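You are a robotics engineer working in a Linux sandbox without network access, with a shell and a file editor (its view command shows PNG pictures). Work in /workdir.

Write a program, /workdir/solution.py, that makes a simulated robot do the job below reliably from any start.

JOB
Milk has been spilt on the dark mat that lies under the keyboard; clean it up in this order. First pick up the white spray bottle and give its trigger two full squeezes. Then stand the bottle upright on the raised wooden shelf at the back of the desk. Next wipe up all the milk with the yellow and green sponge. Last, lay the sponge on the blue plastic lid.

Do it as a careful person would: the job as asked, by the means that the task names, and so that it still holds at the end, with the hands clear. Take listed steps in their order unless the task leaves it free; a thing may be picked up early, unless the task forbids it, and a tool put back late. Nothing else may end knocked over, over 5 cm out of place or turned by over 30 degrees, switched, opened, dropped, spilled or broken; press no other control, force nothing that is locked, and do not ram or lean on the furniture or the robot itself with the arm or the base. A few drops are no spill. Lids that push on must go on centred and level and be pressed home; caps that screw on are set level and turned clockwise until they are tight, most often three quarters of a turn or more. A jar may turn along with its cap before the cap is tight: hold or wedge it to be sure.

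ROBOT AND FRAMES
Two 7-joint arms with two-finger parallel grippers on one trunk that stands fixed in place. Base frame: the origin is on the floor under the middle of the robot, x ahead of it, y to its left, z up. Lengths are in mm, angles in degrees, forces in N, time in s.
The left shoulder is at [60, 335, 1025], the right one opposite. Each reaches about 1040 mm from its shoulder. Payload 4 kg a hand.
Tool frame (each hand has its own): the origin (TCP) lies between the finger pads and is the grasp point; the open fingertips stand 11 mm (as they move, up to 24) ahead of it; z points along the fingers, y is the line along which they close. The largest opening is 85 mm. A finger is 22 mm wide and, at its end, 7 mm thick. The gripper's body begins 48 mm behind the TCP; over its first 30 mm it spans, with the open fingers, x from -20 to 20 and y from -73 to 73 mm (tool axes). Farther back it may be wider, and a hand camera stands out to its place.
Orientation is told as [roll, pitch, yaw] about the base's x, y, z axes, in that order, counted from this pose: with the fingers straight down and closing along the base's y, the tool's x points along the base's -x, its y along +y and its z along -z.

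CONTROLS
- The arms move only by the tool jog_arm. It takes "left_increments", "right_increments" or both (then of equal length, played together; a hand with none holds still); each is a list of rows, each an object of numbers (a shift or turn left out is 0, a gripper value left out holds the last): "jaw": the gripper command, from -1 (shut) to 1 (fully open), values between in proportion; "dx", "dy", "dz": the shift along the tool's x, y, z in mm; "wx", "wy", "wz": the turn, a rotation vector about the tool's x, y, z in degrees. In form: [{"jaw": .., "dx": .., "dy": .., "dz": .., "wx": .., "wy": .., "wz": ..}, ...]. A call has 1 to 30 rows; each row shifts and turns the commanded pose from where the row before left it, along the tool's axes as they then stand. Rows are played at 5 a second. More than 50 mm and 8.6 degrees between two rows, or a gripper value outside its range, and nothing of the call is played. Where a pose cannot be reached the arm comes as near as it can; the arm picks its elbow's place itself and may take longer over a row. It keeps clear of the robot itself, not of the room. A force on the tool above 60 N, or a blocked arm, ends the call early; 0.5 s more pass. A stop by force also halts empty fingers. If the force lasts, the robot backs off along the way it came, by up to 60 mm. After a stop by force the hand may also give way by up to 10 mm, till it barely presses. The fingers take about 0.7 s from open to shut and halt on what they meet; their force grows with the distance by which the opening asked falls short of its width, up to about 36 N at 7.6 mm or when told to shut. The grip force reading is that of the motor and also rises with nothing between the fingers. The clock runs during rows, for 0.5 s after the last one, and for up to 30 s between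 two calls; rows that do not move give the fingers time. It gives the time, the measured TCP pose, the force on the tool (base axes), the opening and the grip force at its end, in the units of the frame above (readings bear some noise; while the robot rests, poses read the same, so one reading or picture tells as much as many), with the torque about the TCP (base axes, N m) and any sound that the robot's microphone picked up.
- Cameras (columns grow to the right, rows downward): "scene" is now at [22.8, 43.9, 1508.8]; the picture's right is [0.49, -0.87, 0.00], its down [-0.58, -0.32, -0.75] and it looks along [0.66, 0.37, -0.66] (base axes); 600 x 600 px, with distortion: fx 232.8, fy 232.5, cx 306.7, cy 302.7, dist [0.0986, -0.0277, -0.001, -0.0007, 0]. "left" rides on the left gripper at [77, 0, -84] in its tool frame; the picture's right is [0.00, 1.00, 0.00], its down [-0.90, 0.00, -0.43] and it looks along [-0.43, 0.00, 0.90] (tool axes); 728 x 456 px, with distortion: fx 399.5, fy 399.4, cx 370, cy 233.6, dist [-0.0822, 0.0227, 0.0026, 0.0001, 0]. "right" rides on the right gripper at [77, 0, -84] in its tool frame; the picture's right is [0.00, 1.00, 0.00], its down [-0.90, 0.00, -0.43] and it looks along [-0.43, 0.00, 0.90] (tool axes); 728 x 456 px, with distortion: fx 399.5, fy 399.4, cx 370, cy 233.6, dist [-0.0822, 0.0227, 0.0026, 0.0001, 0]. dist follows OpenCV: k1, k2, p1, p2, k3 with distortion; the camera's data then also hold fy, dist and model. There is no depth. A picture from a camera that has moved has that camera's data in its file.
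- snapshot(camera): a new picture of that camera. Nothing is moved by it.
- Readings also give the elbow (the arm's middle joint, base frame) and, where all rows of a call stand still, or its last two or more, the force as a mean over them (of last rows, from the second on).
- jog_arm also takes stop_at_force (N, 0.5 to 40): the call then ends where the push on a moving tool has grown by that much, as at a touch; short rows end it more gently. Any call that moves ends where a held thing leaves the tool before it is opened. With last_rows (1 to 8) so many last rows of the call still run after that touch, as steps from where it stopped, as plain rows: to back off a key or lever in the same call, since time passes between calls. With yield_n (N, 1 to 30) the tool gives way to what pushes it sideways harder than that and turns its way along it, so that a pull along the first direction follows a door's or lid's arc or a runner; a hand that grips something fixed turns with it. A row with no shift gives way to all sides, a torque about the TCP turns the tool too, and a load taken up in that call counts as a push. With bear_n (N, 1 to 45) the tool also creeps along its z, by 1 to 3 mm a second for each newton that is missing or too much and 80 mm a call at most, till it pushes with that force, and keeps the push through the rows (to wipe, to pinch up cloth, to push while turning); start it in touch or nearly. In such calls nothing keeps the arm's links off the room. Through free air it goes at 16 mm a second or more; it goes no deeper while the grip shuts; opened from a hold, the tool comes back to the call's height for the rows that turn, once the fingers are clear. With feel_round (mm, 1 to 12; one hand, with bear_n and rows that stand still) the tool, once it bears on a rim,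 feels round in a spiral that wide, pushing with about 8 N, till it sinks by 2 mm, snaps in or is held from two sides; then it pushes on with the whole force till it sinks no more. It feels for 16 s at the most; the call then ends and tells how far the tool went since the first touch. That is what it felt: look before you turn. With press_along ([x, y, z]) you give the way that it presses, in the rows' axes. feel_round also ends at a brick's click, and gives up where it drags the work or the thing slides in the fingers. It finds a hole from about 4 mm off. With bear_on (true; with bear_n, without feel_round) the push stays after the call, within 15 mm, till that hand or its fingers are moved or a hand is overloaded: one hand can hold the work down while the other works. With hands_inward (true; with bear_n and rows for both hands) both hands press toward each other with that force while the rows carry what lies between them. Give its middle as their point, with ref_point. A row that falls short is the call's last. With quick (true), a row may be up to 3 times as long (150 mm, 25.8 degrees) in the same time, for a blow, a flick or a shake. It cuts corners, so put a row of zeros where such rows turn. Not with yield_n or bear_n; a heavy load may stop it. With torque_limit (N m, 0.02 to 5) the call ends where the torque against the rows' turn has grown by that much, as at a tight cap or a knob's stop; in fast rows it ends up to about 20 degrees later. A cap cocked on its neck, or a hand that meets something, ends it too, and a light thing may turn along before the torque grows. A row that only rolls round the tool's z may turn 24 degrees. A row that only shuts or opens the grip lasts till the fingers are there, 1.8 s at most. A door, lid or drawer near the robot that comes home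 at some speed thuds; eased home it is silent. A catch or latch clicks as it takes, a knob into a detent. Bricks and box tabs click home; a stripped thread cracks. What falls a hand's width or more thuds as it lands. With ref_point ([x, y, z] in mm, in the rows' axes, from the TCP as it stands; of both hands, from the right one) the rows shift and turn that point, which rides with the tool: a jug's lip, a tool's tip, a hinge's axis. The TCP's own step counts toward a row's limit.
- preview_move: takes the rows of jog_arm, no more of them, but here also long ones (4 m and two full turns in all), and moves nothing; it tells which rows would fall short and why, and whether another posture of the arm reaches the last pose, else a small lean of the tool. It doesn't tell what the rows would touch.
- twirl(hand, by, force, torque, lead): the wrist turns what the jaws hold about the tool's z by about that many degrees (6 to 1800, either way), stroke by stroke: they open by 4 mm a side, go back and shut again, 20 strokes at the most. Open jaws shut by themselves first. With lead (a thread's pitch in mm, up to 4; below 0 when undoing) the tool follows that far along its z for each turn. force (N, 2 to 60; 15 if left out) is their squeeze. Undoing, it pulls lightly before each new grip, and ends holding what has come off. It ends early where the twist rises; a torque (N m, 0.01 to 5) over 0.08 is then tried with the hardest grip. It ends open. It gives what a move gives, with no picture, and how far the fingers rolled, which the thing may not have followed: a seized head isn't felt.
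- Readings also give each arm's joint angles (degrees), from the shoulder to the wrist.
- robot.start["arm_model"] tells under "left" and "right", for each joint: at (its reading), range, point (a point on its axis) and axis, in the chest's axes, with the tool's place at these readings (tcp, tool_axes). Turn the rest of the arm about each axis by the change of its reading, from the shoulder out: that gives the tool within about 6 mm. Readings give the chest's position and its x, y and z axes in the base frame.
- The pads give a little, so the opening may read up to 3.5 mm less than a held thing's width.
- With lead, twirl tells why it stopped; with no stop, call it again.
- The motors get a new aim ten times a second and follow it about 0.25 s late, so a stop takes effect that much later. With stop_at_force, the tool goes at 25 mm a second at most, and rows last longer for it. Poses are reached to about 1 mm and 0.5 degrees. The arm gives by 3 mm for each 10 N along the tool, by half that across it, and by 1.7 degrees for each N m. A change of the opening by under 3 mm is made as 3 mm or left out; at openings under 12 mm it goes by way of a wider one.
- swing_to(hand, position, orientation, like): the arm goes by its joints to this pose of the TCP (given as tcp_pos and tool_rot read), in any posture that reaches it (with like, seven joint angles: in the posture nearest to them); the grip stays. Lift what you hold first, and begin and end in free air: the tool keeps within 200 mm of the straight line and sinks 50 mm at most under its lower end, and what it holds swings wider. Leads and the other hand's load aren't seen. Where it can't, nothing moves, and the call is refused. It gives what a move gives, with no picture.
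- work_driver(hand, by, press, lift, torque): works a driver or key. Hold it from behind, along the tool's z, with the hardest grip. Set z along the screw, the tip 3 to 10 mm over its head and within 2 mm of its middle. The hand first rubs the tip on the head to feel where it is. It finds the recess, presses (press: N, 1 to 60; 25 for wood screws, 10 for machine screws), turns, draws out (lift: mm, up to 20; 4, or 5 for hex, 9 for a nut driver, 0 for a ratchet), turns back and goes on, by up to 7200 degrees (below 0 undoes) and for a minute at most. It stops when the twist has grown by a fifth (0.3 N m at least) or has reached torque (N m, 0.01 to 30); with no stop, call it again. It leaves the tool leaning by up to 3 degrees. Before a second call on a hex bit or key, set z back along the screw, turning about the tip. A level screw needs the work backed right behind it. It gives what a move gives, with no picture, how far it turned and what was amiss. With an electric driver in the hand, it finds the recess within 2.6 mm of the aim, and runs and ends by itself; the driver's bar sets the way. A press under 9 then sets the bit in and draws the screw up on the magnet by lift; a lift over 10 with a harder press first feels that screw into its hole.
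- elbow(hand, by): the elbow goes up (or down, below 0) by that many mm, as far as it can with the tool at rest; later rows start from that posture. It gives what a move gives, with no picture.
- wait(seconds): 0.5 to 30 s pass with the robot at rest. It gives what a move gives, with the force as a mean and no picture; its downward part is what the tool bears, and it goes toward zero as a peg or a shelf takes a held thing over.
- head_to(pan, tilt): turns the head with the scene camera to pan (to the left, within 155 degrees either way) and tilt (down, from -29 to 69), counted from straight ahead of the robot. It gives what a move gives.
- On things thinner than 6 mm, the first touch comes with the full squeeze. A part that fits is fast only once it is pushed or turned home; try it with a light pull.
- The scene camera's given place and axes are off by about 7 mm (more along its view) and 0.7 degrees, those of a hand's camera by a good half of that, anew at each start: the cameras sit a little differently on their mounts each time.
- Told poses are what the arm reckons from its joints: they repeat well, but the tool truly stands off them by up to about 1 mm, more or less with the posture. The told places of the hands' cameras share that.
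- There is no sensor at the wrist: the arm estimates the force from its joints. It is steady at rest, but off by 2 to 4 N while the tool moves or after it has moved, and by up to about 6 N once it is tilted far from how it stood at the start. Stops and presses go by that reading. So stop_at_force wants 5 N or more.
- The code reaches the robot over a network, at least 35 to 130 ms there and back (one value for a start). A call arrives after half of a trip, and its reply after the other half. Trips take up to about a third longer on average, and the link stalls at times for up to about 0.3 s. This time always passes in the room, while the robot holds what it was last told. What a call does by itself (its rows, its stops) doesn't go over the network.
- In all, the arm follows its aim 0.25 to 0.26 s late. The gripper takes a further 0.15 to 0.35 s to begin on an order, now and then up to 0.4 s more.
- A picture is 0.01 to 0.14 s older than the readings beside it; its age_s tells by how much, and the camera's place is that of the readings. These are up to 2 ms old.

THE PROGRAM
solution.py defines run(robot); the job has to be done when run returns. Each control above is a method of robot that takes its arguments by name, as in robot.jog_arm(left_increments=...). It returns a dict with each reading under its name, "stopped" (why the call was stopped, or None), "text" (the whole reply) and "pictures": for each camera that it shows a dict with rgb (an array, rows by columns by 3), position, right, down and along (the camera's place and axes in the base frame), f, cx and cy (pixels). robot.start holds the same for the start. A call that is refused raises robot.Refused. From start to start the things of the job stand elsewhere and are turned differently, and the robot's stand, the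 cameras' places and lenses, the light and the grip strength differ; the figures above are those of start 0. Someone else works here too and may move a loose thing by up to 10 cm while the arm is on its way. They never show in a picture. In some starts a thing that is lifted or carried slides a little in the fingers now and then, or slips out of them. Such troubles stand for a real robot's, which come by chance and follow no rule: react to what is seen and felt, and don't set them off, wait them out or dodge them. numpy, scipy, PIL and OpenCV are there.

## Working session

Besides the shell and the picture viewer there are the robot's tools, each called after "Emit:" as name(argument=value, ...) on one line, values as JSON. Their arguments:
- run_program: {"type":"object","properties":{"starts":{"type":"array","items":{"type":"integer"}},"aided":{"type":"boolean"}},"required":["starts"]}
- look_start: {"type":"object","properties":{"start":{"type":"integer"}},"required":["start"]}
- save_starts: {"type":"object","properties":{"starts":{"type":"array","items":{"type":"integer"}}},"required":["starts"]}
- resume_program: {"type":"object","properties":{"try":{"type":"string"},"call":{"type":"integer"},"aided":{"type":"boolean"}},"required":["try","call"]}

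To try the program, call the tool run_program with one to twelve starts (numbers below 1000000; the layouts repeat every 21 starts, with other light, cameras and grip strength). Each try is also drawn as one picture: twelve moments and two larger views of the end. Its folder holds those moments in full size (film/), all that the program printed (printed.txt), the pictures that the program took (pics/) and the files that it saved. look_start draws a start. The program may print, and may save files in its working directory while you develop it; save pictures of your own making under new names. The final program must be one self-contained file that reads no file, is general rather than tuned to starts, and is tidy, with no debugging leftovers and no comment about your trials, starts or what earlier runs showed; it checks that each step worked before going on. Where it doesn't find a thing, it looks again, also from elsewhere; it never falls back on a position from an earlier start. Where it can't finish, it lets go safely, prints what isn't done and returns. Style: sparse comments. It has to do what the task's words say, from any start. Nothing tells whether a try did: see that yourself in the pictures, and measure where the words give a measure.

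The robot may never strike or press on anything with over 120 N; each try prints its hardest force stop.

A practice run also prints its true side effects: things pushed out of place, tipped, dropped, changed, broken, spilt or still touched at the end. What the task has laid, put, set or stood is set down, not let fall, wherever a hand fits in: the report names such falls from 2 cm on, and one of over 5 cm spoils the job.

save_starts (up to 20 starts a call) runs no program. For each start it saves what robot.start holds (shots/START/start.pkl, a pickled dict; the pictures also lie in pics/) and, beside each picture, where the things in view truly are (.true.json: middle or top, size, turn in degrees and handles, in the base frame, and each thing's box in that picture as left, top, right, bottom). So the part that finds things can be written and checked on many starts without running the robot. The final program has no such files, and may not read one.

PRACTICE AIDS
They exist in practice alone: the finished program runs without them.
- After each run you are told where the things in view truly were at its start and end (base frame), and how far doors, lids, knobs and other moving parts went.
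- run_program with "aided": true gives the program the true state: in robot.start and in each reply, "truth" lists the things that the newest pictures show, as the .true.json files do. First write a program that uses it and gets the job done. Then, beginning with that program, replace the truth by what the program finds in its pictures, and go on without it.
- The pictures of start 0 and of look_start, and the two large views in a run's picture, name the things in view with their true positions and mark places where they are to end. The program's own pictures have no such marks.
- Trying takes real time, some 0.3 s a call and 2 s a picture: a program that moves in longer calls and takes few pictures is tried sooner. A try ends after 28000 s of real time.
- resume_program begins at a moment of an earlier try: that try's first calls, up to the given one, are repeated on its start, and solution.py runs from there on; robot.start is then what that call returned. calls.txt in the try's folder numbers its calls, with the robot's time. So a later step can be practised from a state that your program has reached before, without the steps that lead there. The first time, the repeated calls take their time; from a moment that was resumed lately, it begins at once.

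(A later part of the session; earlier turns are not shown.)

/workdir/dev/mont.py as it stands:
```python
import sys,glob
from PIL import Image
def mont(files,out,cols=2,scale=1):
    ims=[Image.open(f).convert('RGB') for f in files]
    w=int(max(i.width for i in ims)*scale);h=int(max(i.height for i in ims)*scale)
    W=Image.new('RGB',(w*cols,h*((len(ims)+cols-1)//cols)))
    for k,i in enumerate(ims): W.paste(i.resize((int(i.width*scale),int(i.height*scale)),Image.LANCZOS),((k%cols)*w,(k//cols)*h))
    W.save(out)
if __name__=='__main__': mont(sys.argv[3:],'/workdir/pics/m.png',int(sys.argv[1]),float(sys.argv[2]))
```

View /workdir/pics/m.png

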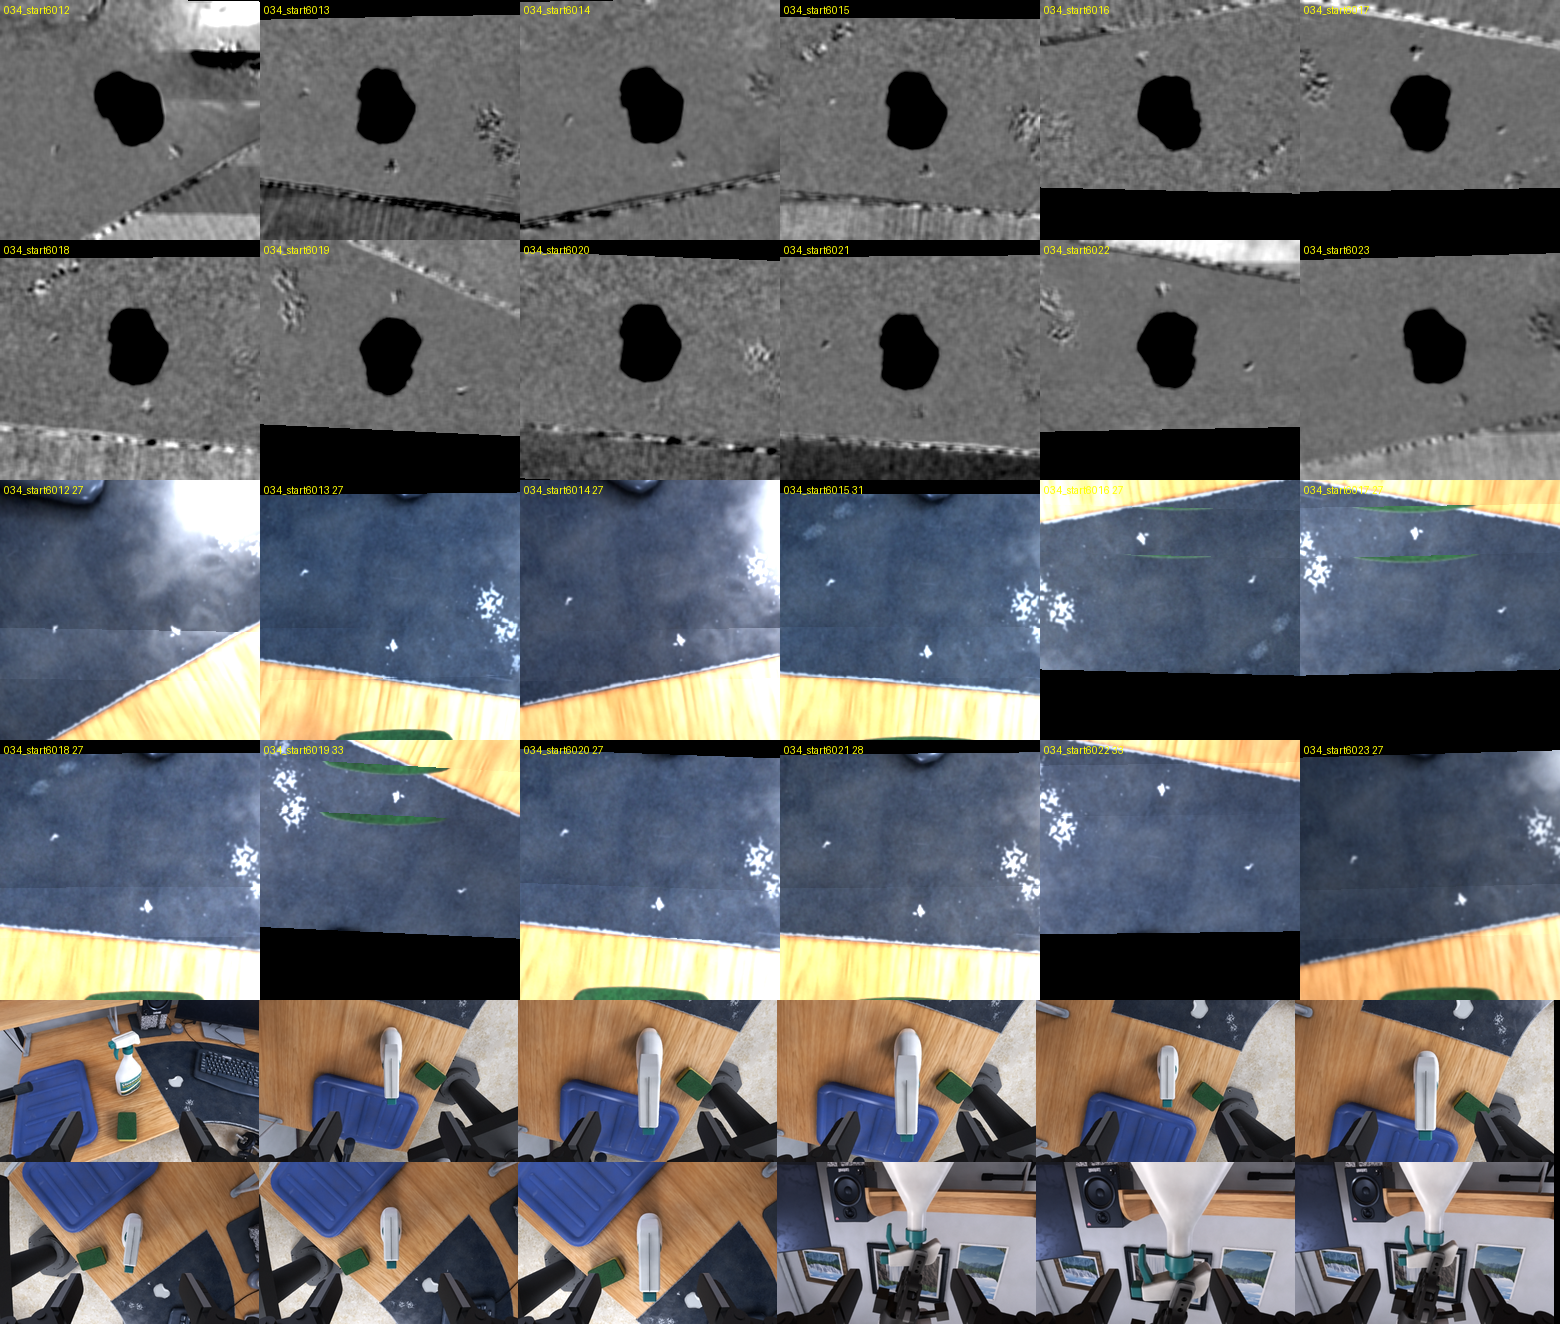

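Emit:
run_program(starts=[6024,6025,6026,6027,6028,6029,6030,6031,6032,6033,6034,6035])

```text
start 6024: the program ran to its end; ended at 278 s after 138 calls; force stops 0; side effects: none; picture: runs/035_start6024/film.png
truly, at the start (base frame, mm): spray bottle middle [751.0, 344.0, 840.0], turned -27.0 degrees; spray bottle trigger middle [719.0, 361.0, 930.0], turned to -0.0 degrees (shut 0.0, open 20.0); desk shelf top [884.0, 686.0, 915.0], turned -45.0 degrees; sponge middle [588.0, 178.0, 721.0]; box lid middle [509.0, 481.0, 717.0], turned 45.0 degrees
truly, at the end (base frame, mm): spray bottle middle [858.0, 673.0, 1050.0], turned 103.0 degrees; spray bottle trigger middle [866.0, 638.0, 1140.0], turned to -0.0 degrees (shut 0.0, open 20.0); sponge middle [482.0, 407.0, 741.0]; box lid middle [509.0, 481.0, 717.0], turned 45.0 degrees
truly, parts that move: spray bottle trigger turns from 0 (shut) to 20 (open) degrees: -0 at the start, -0 to 20 on the way, -0 at the end; loudspeaker volume knob turns from 0 (shut) to 270 (open) degrees: 0 at the start, 0 to 0 on the way, 0 at the end; control key slides from 0 (shut) to 4 (open) mm: -0 at the start, -0 to -0 on the way, -0 at the end; shift key slides from 0 (shut) to 4 (open) mm: -0 at the start, -0 to -0 on the way, -0 at the end; function key slides from 0 (shut) to 4 (open) mm: -0 at the start, -0 to -0 on the way, -0 at the end; alt key slides from 0 (shut) to 4 (open) mm: -0 at the start, -0 to -0 on the way, -0 at the end; caps lock key slides from 0 (shut) to 4 (open) mm: -0 at the start, -0 to -0 on the way, -0 at the end; space key slides from 0 (shut) to 4 (open) mm: -0 at the start, -0 to -0 on the way, -0 at the end

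start 6025: the program ran to its end; ended at 283 s after 145 calls; force stops 0; side effects: none; picture: runs/035_start6025/film.png
truly, at the start (base frame, mm): spray bottle middle [530.0, 227.0, 840.0], turned 156.0 degrees; spray bottle trigger middle [563.0, 212.0, 930.0], turned to -0.0 degrees (shut 0.0, open 20.0); desk shelf top [848.0, 722.0, 915.0], turned -45.0 degrees; sponge middle [752.0, 331.0, 721.0]; box lid middle [474.0, 516.0, 717.0], turned 45.0 degrees
truly, at the end (base frame, mm): spray bottle middle [837.0, 734.0, 1050.0], turned -116.0 degrees; spray bottle trigger middle [853.0, 767.0, 1140.0], turned to -0.0 degrees (shut 0.0, open 20.0); sponge middle [474.0, 473.0, 741.0]; box lid middle [474.0, 516.0, 717.0], turned 45.0 degrees
truly, parts that move: spray bottle trigger turns from 0 (shut) to 20 (open) degrees: -0 at the start, -0 to 20 on the way, -0 at the end; control key slides from 0 (shut) to 4 (open) mm: -0 at the start, -0 to -0 on the way, -0 at the end; function key slides from 0 (shut) to 4 (open) mm: -0 at the start, -0 to -0 on the way, -0 at the end; shift key slides from 0 (shut) to 4 (open) mm: -0 at the start, -0 to -0 on the way, -0 at the end; loudspeaker volume knob turns from 0 (shut) to 270 (open) degrees: 0 at the start, 0 to 0 on the way, 0 at the end; caps lock key slides from 0 (shut) to 4 (open) mm: -0 at the start, -0 to -0 on the way, -0 at the end; alt key slides from 0 (shut) to 4 (open) mm: -0 at the start, -0 to -0 on the way, -0 at the end; letter z key slides from 0 (shut) to 4 (open) mm: -0 at the start, -0 to -0 on the way, -0 at the end

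start 6026: the program ran to its end; ended at 267 s after 137 calls; force stops 0; side effects: none; picture: runs/035_start6026/film.png
truly, at the start (base frame, mm): spray bottle middle [341.0, -770.0, 840.0], turned 165.0 degrees; spray bottle trigger middle [376.0, -779.0, 930.0], turned to -0.0 degrees (shut 0.0, open 20.0); desk shelf top [686.0, -884.0, 915.0], turned -135.0 degrees; sponge middle [145.0, -552.0, 721.0]; box lid middle [481.0, -509.0, 717.0], turned -45.0 degrees
truly, at the end (base frame, mm): spray bottle middle [698.0, -881.0, 1050.0], turned 115.0 degrees; spray bottle trigger middle [713.0, -914.0, 1140.0], turned to -0.0 degrees (shut 0.0, open 20.0); desk shelf top [686.0, -884.0, 915.0], turned -135.0 degrees; sponge middle [434.0, -511.0, 741.0]; box lid middle [481.0, -509.0, 717.0], turned -45.0 degrees
truly, parts that move: spray bottle trigger turns from 0 (shut) to 20 (open) degrees: -0 at the start, -0 to 20 on the way, -0 at the end; loudspeaker volume knob turns from 0 (shut) to 270 (open) degrees: 0 at the start, 0 to 0 on the way, 0 at the end; control key slides from 0 (shut) to 4 (open) mm: -0 at the start, -0 to -0 on the way, -0 at the end; function key slides from 0 (shut) to 4 (open) mm: -0 at the start, -0 to -0 on the way, -0 at the end; shift key slides from 0 (shut) to 4 (open) mm: -0 at the start, -0 to -0 on the way, -0 at the end; alt key slides from 0 (shut) to 4 (open) mm: -0 at the start, -0 to -0 on the way, -0 at the end; caps lock key slides from 0 (shut) to 4 (open) mm: -0 at the start, -0 to -0 on the way, -0 at the end; tab key slides from 0 (shut) to 4 (open) mm: -0 at the start, -0 to -0 on the way, -0 at the end

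start 6027: the program ran to its end; ended at 286 s after 147 calls; force stops 0; side effects: none; picture: runs/035_start6027/film.png
truly, at the start (base frame, mm): spray bottle middle [807.0, 395.0, 840.0], turned 19.0 degrees; spray bottle trigger middle [772.0, 383.0, 930.0], turned to -0.0 degrees (shut 0.0, open 20.0); sponge middle [610.0, 79.0, 721.0]; box lid middle [509.0, 481.0, 717.0], turned 45.0 degrees
truly, at the end (base frame, mm): spray bottle middle [844.0, 675.0, 1050.0], turned 147.0 degrees; spray bottle trigger middle [875.0, 655.0, 1140.0], turned to -0.0 degrees (shut 0.0, open 20.0); sponge middle [527.0, 458.0, 741.0]; box lid middle [509.0, 481.0, 717.0], turned 45.0 degrees
truly, parts that move: spray bottle trigger turns from 0 (shut) to 20 (open) degrees: -0 at the start, -0 to 20 on the way, -0 at the end; loudspeaker volume knob turns from 0 (shut) to 270 (open) degrees: 0 at the start, 0 to 0 on the way, 0 at the end; control key slides from 0 (shut) to 4 (open) mm: -0 at the start, -0 to -0 on the way, -0 at the end; function key slides from 0 (shut) to 4 (open) mm: -0 at the start, -0 to -0 on the way, -0 at the end; shift key slides from 0 (shut) to 4 (open) mm: -0 at the start, -0 to -0 on the way, -0 at the end; alt key slides from 0 (shut) to 4 (open) mm: -0 at the start, -0 to -0 on the way, -0 at the end; caps lock key slides from 0 (shut) to 4 (open) mm: -0 at the start, -0 to -0 on the way, -0 at the end; letter z key slides from 0 (shut) to 4 (open) mm: -0 at the start, -0 to -0 on the way, -0 at the end

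start 6028: the program ran to its end; ended at 262 s after 134 calls; force stops 0; side effects: none; picture: runs/035_start6028/film.png
truly, at the start (base frame, mm): spray bottle middle [761.0, 370.0, 840.0], turned 156.0 degrees; spray bottle trigger middle [794.0, 355.0, 930.0], turned to -0.0 degrees (shut 0.0, open 20.0); desk shelf top [884.0, 686.0, 915.0], turned -45.0 degrees; sponge middle [623.0, 179.0, 721.0]; box lid middle [509.0, 481.0, 717.0], turned 45.0 degrees
truly, at the end (base frame, mm): spray bottle middle [879.0, 686.0, 1050.0], turned 166.0 degrees; spray bottle trigger middle [915.0, 677.0, 1140.0], turned to -0.0 degrees (shut 0.0, open 20.0); desk shelf top [884.0, 686.0, 915.0], turned -45.0 degrees; sponge middle [488.0, 404.0, 741.0]; box lid middle [509.0, 481.0, 717.0], turned 45.0 degrees
truly, parts that move: spray bottle trigger turns from 0 (shut) to 20 (open) degrees: -0 at the start, -0 to 20 on the way, -0 at the end; loudspeaker volume knob turns from 0 (shut) to 270 (open) degrees: 0 at the start, 0 to 0 on the way, 0 at the end; control key slides from 0 (shut) to 4 (open) mm: -0 at the start, -0 to -0 on the way, -0 at the end; shift key slides from 0 (shut) to 4 (open) mm: -0 at the start, -0 to -0 on the way, -0 at the end; function key slides from 0 (shut) to 4 (open) mm: -0 at the start, -0 to -0 on the way, -0 at the end; caps lock key slides from 0 (shut) to 4 (open) mm: -0 at the start, -0 to -0 on the way, -0 at the end; tab key slides from 0 (shut) to 4 (open) mm: -0 at the start, -0 to -0 on the way, -0 at the end; alt key slides from 0 (shut) to 4 (open) mm: -0 at the start, -0 to -0 on the way, -0 at the end

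start 6029: the program ran to its end; ended at 275 s after 138 calls; force stops 0; side effects: none; picture: runs/035_start6029/film.png
truly, at the start (base frame, mm): spray bottle middle [658.0, 218.0, 840.0], turned 97.0 degrees; spray bottle trigger middle [662.0, 182.0, 930.0], turned to -0.0 degrees (shut 0.0, open 20.0); desk shelf top [848.0, 651.0, 915.0], turned -45.0 degrees; sponge middle [537.0, 89.0, 721.0]; box lid middle [474.0, 446.0, 717.0], turned 45.0 degrees
truly, at the end (base frame, mm): spray bottle middle [842.0, 661.0, 1050.0], turned -174.0 degrees; spray bottle trigger middle [879.0, 665.0, 1140.0], turned to -0.0 degrees (shut 0.0, open 20.0); desk shelf top [848.0, 651.0, 915.0], turned -45.0 degrees; sponge middle [497.0, 420.0, 741.0]; box lid middle [474.0, 446.0, 717.0], turned 45.0 degrees
truly, parts that move: spray bottle trigger turns from 0 (shut) to 20 (open) degrees: -0 at the start, -0 to 20 on the way, -0 at the end; loudspeaker volume knob turns from 0 (shut) to 270 (open) degrees: 0 at the start, 0 to 0 on the way, 0 at the end; control key slides from 0 (shut) to 4 (open) mm: -0 at the start, -0 to -0 on the way, -0 at the end; shift key slides from 0 (shut) to 4 (open) mm: -0 at the start, -0 to -0 on the way, -0 at the end; function key slides from 0 (shut) to 4 (open) mm: -0 at the start, -0 to -0 on the way, -0 at the end; caps lock key slides from 0 (shut) to 4 (open) mm: -0 at the start, -0 to -0 on the way, -0 at the end; tab key slides from 0 (shut) to 4 (open) mm: -0 at the start, -0 to -0 on the way, -0 at the end; alt key slides from 0 (shut) to 4 (open) mm: -0 at the start, -0 to -0 on the way, -0 at the end

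start 6030: the program ran to its end; ended at 366 s after 198 calls; force stops 0; side effects: none; picture: runs/035_start6030/film.png
truly, at the start (base frame, mm): spray bottle middle [839.0, 370.0, 840.0], turned 44.0 degrees; spray bottle trigger middle [812.0, 344.0, 930.0], turned to -0.0 degrees (shut 0.0, open 20.0); sponge middle [618.0, 115.0, 721.0]; box lid middle [509.0, 410.0, 717.0], turned 45.0 degrees
truly, at the end (base frame, mm): sponge middle [555.0, 360.0, 741.0]; box lid middle [509.0, 410.0, 717.0], turned 45.0 degrees
truly, parts that move: spray bottle trigger turns from 0 (shut) to 20 (open) degrees: -0 at the start, -0 to 20 on the way, -0 at the end; loudspeaker volume knob turns from 0 (shut) to 270 (open) degrees: 0 at the start, 0 to 0 on the way, 0 at the end; control key slides from 0 (shut) to 4 (open) mm: -0 at the start, -0 to -0 on the way, -0 at the end; function key slides from 0 (shut) to 4 (open) mm: -0 at the start, -0 to -0 on the way, -0 at the end; shift key slides from 0 (shut) to 4 (open) mm: -0 at the start, -0 to -0 on the way, -0 at the end; alt key slides from 0 (shut) to 4 (open) mm: -0 at the start, -0 to -0 on the way, -0 at the end; caps lock key slides from 0 (shut) to 4 (open) mm: -0 at the start, -0 to -0 on the way, -0 at the end; letter z key slides from 0 (shut) to 4 (open) mm: -0 at the start, -0 to -0 on the way, -0 at the end
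Trouble while squeezing the trigger twice: the left arm did not get there: stopped in row 2 (left hand): the held thing left the tool; the commanded pose is now the measured one.
Trouble while squeezing the trigger twice: the left arm did not get there: stopped in row 4 (left hand): the held thing left the tool; the commanded pose is now the measured one.
Trouble while squeezing the trigger twice: the bottle has slid in the fingers.

start 6031: the program ran to its end; ended at 292 s after 145 calls; force stops 0; side effects: none; picture: runs/035_start6031/film.png
truly, at the start (base frame, mm): spray bottle middle [579.0, 220.0, 840.0], turned 132.0 degrees; spray bottle trigger middle [603.0, 193.0, 930.0], turned to -0.0 degrees (shut 0.0, open 20.0); sponge middle [750.0, 262.0, 721.0]; box lid middle [474.0, 445.0, 717.0], turned 45.0 degrees
truly, at the end (base frame, mm): spray bottle middle [835.0, 660.0, 1050.0], turned -174.0 degrees; spray bottle trigger middle [871.0, 664.0, 1140.0], turned to -0.0 degrees (shut 0.0, open 20.0); desk shelf top [849.0, 651.0, 915.0], turned -45.0 degrees; sponge middle [497.0, 421.0, 741.0]; box lid middle [474.0, 445.0, 717.0], turned 45.0 degrees
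truly, parts that move: spray bottle trigger turns from 0 (shut) to 20 (open) degrees: -0 at the start, -0 to 20 on the way, -0 at the end; space key slides from 0 (shut) to 4 (open) mm: -0 at the start, -0 to -0 on the way, -0 at the end; alt key slides from 0 (shut) to 4 (open) mm: -0 at the start, -0 to -0 on the way, -0 at the end; function key slides from 0 (shut) to 4 (open) mm: -0 at the start, -0 to -0 on the way, -0 at the end; second alt key slides from 0 (shut) to 4 (open) mm: -0 at the start, -0 to -0 on the way, -0 at the end; control key slides from 0 (shut) to 4 (open) mm: -0 at the start, -0 to -0 on the way, -0 at the end; letter b key slides from 0 (shut) to 4 (open) mm: -0 at the start, -0 to -0 on the way, -0 at the end; letter v key slides from 0 (shut) to 4 (open) mm: -0 at the start, -0 to -0 on the way, -0 at the end

start 6032: the program ran to its end; ended at 262 s after 133 calls; force stops 0; side effects: none; picture: runs/035_start6032/film.png
truly, at the start (base frame, mm): spray bottle middle [358.0, -789.0, 840.0], turned 99.0 degrees; spray bottle trigger middle [364.0, -825.0, 930.0], turned to -0.0 degrees (shut 0.0, open 20.0); desk shelf top [686.0, -884.0, 915.0], turned -135.0 degrees; sponge middle [226.0, -561.0, 721.0]; box lid middle [481.0, -509.0, 717.0], turned -45.0 degrees
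truly, at the end (base frame, mm): spray bottle middle [693.0, -876.0, 1050.0], turned 103.0 degrees; spray bottle trigger middle [701.0, -912.0, 1140.0], turned to -0.0 degrees (shut 0.0, open 20.0); desk shelf top [686.0, -884.0, 915.0], turned -135.0 degrees; sponge middle [471.0, -598.0, 741.0]; box lid middle [481.0, -509.0, 717.0], turned -45.0 degrees
truly, parts that move: spray bottle trigger turns from 0 (shut) to 20 (open) degrees: -0 at the start, -0 to 20 on the way, -0 at the end; loudspeaker volume knob turns from 0 (shut) to 270 (open) degrees: 0 at the start, 0 to 0 on the way, 0 at the end; control key slides from 0 (shut) to 4 (open) mm: -0 at the start, -0 to -0 on the way, -0 at the end; shift key slides from 0 (shut) to 4 (open) mm: -0 at the start, -0 to -0 on the way, -0 at the end; caps lock key slides from 0 (shut) to 4 (open) mm: -0 at the start, -0 to -0 on the way, -0 at the end; function key slides from 0 (shut) to 4 (open) mm: -0 at the start, -0 to -0 on the way, -0 at the end; tab key slides from 0 (shut) to 4 (open) mm: -0 at the start, -0 to -0 on the way, -0 at the end; tick key slides from 0 (shut) to 4 (open) mm: -0 at the start, -0 to -0 on the way, -0 at the end

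start 6033: the program ran to its end; ended at 256 s after 134 calls; force stops 0; side effects: none; picture: runs/035_start6033/film.png
truly, at the start (base frame, mm): spray bottle middle [409.0, -844.0, 840.0], turned -163.0 degrees; spray bottle trigger middle [444.0, -833.0, 930.0], turned to -0.0 degrees (shut 0.0, open 20.0); desk shelf top [686.0, -884.0, 915.0], turned -135.0 degrees; sponge middle [187.0, -536.0, 721.0]; box lid middle [481.0, -509.0, 717.0], turned -45.0 degrees
truly, at the end (base frame, mm): spray bottle middle [693.0, -876.0, 1050.0], turned 95.0 degrees; spray bottle trigger middle [697.0, -912.0, 1140.0], turned to -0.0 degrees (shut 0.0, open 20.0); sponge middle [403.0, -535.0, 742.0]; box lid middle [481.0, -509.0, 717.0], turned -45.0 degrees
truly, parts that move: spray bottle trigger turns from 0 (shut) to 20 (open) degrees: -0 at the start, -0 to 20 on the way, -0 at the end; loudspeaker volume knob turns from 0 (shut) to 270 (open) degrees: 0 at the start, 0 to 0 on the way, 0 at the end; control key slides from 0 (shut) to 4 (open) mm: -0 at the start, -0 to -0 on the way, -0 at the end; shift key slides from 0 (shut) to 4 (open) mm: -0 at the start, -0 to -0 on the way, -0 at the end; caps lock key slides from 0 (shut) to 4 (open) mm: -0 at the start, -0 to -0 on the way, -0 at the end; tab key slides from 0 (shut) to 4 (open) mm: -0 at the start, -0 to -0 on the way, -0 at the end; function key slides from 0 (shut) to 4 (open) mm: -0 at the start, -0 to -0 on the way, -0 at the end; alt key slides from 0 (shut) to 4 (open) mm: -0 at the start, -0 to -0 on the way, -0 at the end

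start 6034: the program ran to its end; ended at 270 s after 138 calls; force stops 0; side effects: none; picture: runs/035_start6034/film.png
truly, at the start (base frame, mm): spray bottle middle [684.0, 253.0, 840.0], turned 43.0 degrees; spray bottle trigger middle [657.0, 228.0, 930.0], turned to -0.0 degrees (shut 0.0, open 20.0); desk shelf top [884.0, 686.0, 915.0], turned -45.0 degrees; sponge middle [579.0, 155.0, 721.0]; box lid middle [509.0, 481.0, 717.0], turned 45.0 degrees
truly, at the end (base frame, mm): spray bottle middle [845.0, 672.0, 1050.0], turned 145.0 degrees; spray bottle trigger middle [875.0, 651.0, 1140.0], turned to -0.0 degrees (shut 0.0, open 20.0); sponge middle [558.0, 428.0, 741.0]; box lid middle [509.0, 481.0, 717.0], turned 45.0 degrees
truly, parts that move: spray bottle trigger turns from 0 (shut) to 20 (open) degrees: -0 at the start, -0 to 20 on the way, -0 at the end; control key slides from 0 (shut) to 4 (open) mm: -0 at the start, -0 to -0 on the way, -0 at the end; shift key slides from 0 (shut) to 4 (open) mm: -0 at the start, -0 to -0 on the way, -0 at the end; function key slides from 0 (shut) to 4 (open) mm: -0 at the start, -0 to -0 on the way, -0 at the end; caps lock key slides from 0 (shut) to 4 (open) mm: -0 at the start, -0 to -0 on the way, -0 at the end; alt key slides from 0 (shut) to 4 (open) mm: -0 at the start, -0 to -0 on the way, -0 at the end; letter z key slides from 0 (shut) to 4 (open) mm: -0 at the start, -0 to -0 on the way, -0 at the end; tab key slides from 0 (shut) to 4 (open) mm: -0 at the start, -0 to -0 on the way, -0 at the end

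start 6035: the program ran to its end; ended at 328 s after 171 calls; force stops 0; side effects: none; picture: runs/035_start6035/film.png
truly, at the start (base frame, mm): spray bottle middle [694.0, 268.0, 840.0], turned -48.0 degrees; spray bottle trigger middle [669.0, 295.0, 930.0], turned to -0.0 degrees (shut 0.0, open 20.0); desk shelf top [884.0, 615.0, 915.0], turned -45.0 degrees; sponge middle [627.0, 80.0, 721.0]; box lid middle [509.0, 410.0, 717.0], turned 45.0 degrees
truly, at the end (base frame, mm): spray bottle middle [878.0, 628.0, 1050.0], turned 122.0 degrees; spray bottle trigger middle [898.0, 597.0, 1140.0], turned to -0.0 degrees (shut 0.0, open 20.0); desk shelf top [884.0, 615.0, 915.0], turned -45.0 degrees; sponge middle [535.0, 390.0, 741.0]; box lid middle [509.0, 410.0, 717.0], turned 45.0 degrees
truly, parts that move: spray bottle trigger turns from 0 (shut) to 20 (open) degrees: -0 at the start, -0 to 20 on the way, -0 at the end; control key slides from 0 (shut) to 4 (open) mm: -0 at the start, -0 to -0 on the way, -0 at the end; shift key slides from 0 (shut) to 4 (open) mm: -0 at the start, -0 to -0 on the way, -0 at the end; function key slides from 0 (shut) to 4 (open) mm: -0 at the start, -0 to -0 on the way, -0 at the end; caps lock key slides from 0 (shut) to 4 (open) mm: -0 at the start, -0 to -0 on the way, -0 at the end; alt key slides from 0 (shut) to 4 (open) mm: -0 at the start, -0 to -0 on the way, -0 at the end; letter z key slides from 0 (shut) to 4 (open) mm: -0 at the start, -0 to -0 on the way, -0 at the end; tab key slides from 0 (shut) to 4 (open) mm: -0 at the start, -0 to -0 on the way, -0 at the end
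Trouble while standing the bottle on the shelf: the left arm did not get there: stopped in row 4 (left hand): the arm was blocked (upper arm on something outside); the commanded pose is now the measured one.
```

View /workdir/runs/035_start6035/film.png

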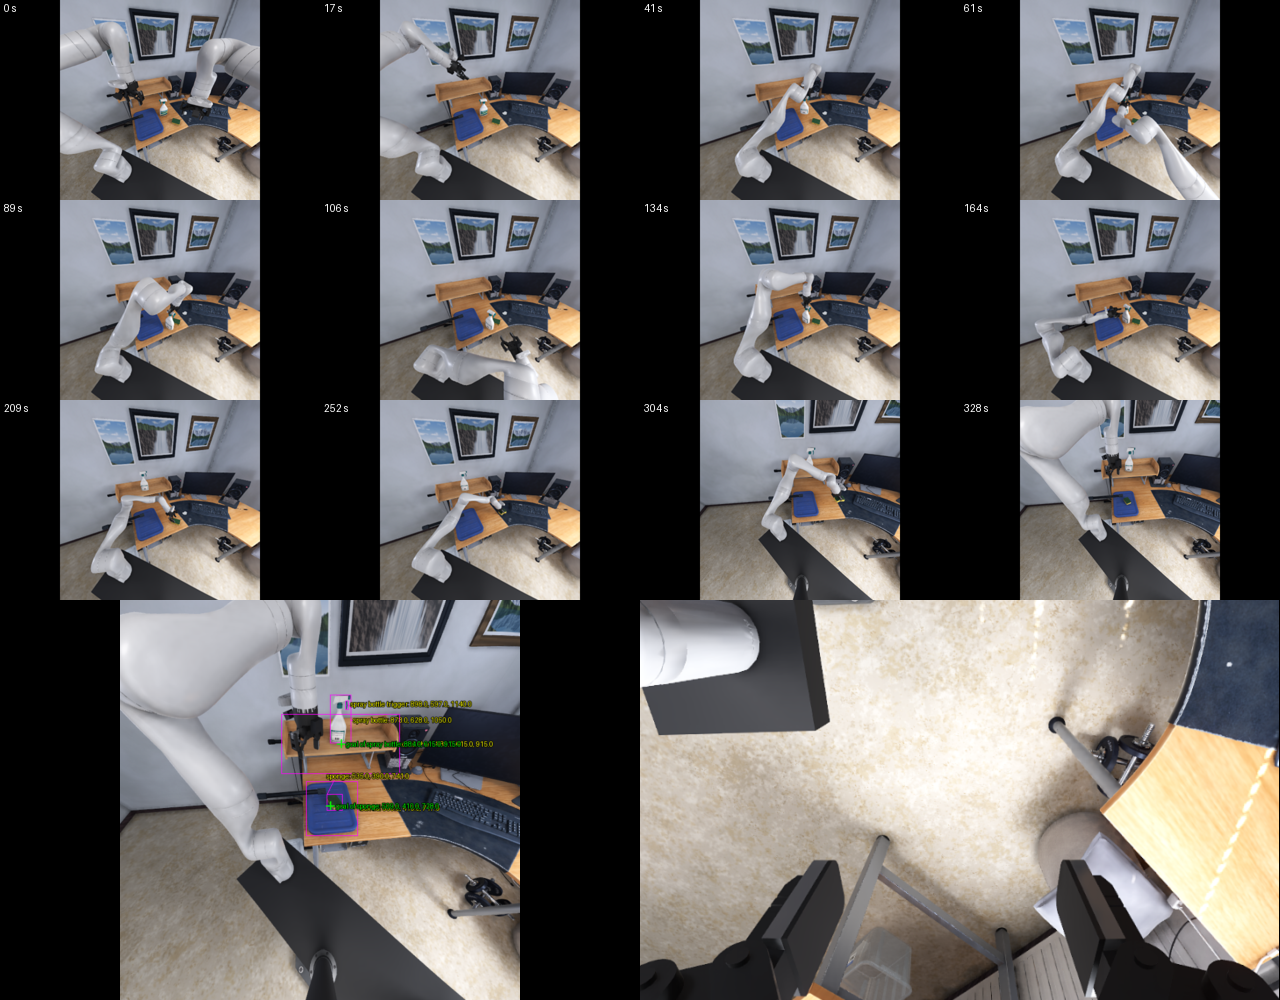

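```bash
cd /workdir; sed -n 48,112p runs/035_start6035/calls.txt | awk '{printf "%s:%s:%s ", $1,$2,substr($4,1,4)}'; echo; ls runs/035_start6035/pics | grep png | tr '\n' ' '; python3 dev/mont.py 4 0.6 runs/035_start6030/film/0[789]*.png runs/035_start6030/film/10*.png
```

```text
48:92.0:jog_ 49:93.8:jog_ 50:94.8:wait 51:94.9:snap 52:97.7:swin 53:100.1:swin 54:101.3:jog_ 55:103.5:jog_ 56:104.5:wait 57:104.6:snap 58:105.5:jog_ 59:106.6:wait 60:106.7:snap 61:112.3:jog_ 62:115.3:jog_ 63:116.3:wait 64:116.4:snap 65:117.9:jog_ 66:119.0:wait 67:119.0:snap 68:120.3:jog_ 69:122.5:jog_ 70:125.2:jog_ 71:126.8:jog_ 72:128.7:jog_ 73:133.8:jog_ 74:136.2:jog_ 75:138.1:jog_ 76:139.1:wait 77:139.2:snap 78:144.6:jog_ 79:146.7:jog_ 80:147.8:wait 81:147.8:snap 82:149.5:jog_ 83:152.1:swin 84:154.6:swin 85:157.2:swin 86:158.5:jog_ 87:160.8:jog_ 88:161.9:wait 89:161.9:snap 90:163.9:jog_ 91:164.9:wait 92:165.0:snap 93:166.5:jog_ 94:168.5:jog_ 95:170.8:jog_ 96:172.2:jog_ 97:175.1:jog_ 98:180.9:jog_ 99:185.9:jog_ 100:188.1:jog_ 101:189.4:jog_ 102:191.6:jog_ 103:193.4:jog_ 104:194.4:wait 105:194.5:snap 106:197.9:jog_ 107:198.9:wait 108:199.0:snap 109:202.2:jog_ 110:204.3:jog_ 111:205.4:wait 112:205.4:snap 
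000_left.png 000_right.png 000_scene.png 008_left.png 017_left.png 021_left.png 034_right.png 037_right.png 056_right.png 066_left.png 073_left.png 077_left.png 082_left.png 086_left.png 098_left.png 103_left.png 112_left.png 116_left.png 131_left.png 135_left.png 139_left.png 142_left.png 150_left.png 154_left.png 157_left.png 180_left.png 184_left.png 187_left.png 189_left.png 192_scene.png 200_left.png 202_left.png 205_scene.png 
```

View /workdir/pics/m.png

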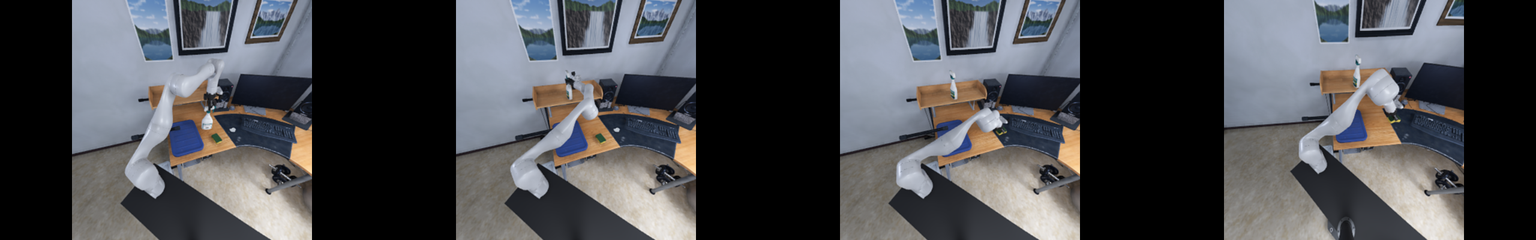

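```bash
cd /workdir; md5sum solution.py dev/final4.py; ls runs | tail -15; python3 dev/diffall.py 035; ls pics | tail
```

```text
34d391e064c3374a30b3daf1c8fbbdb6  solution.py
34d391e064c3374a30b3daf1c8fbbdb6  dev/final4.py
034_start6021
034_start6022
034_start6023
035_start6024
035_start6025
035_start6026
035_start6027
035_start6028
035_start6029
035_start6030
035_start6031
035_start6032
035_start6033
035_start6034
035_start6035
12
d.png
final_022.png
final_023.png
m.png
m0.png
m1.png
v.png
```

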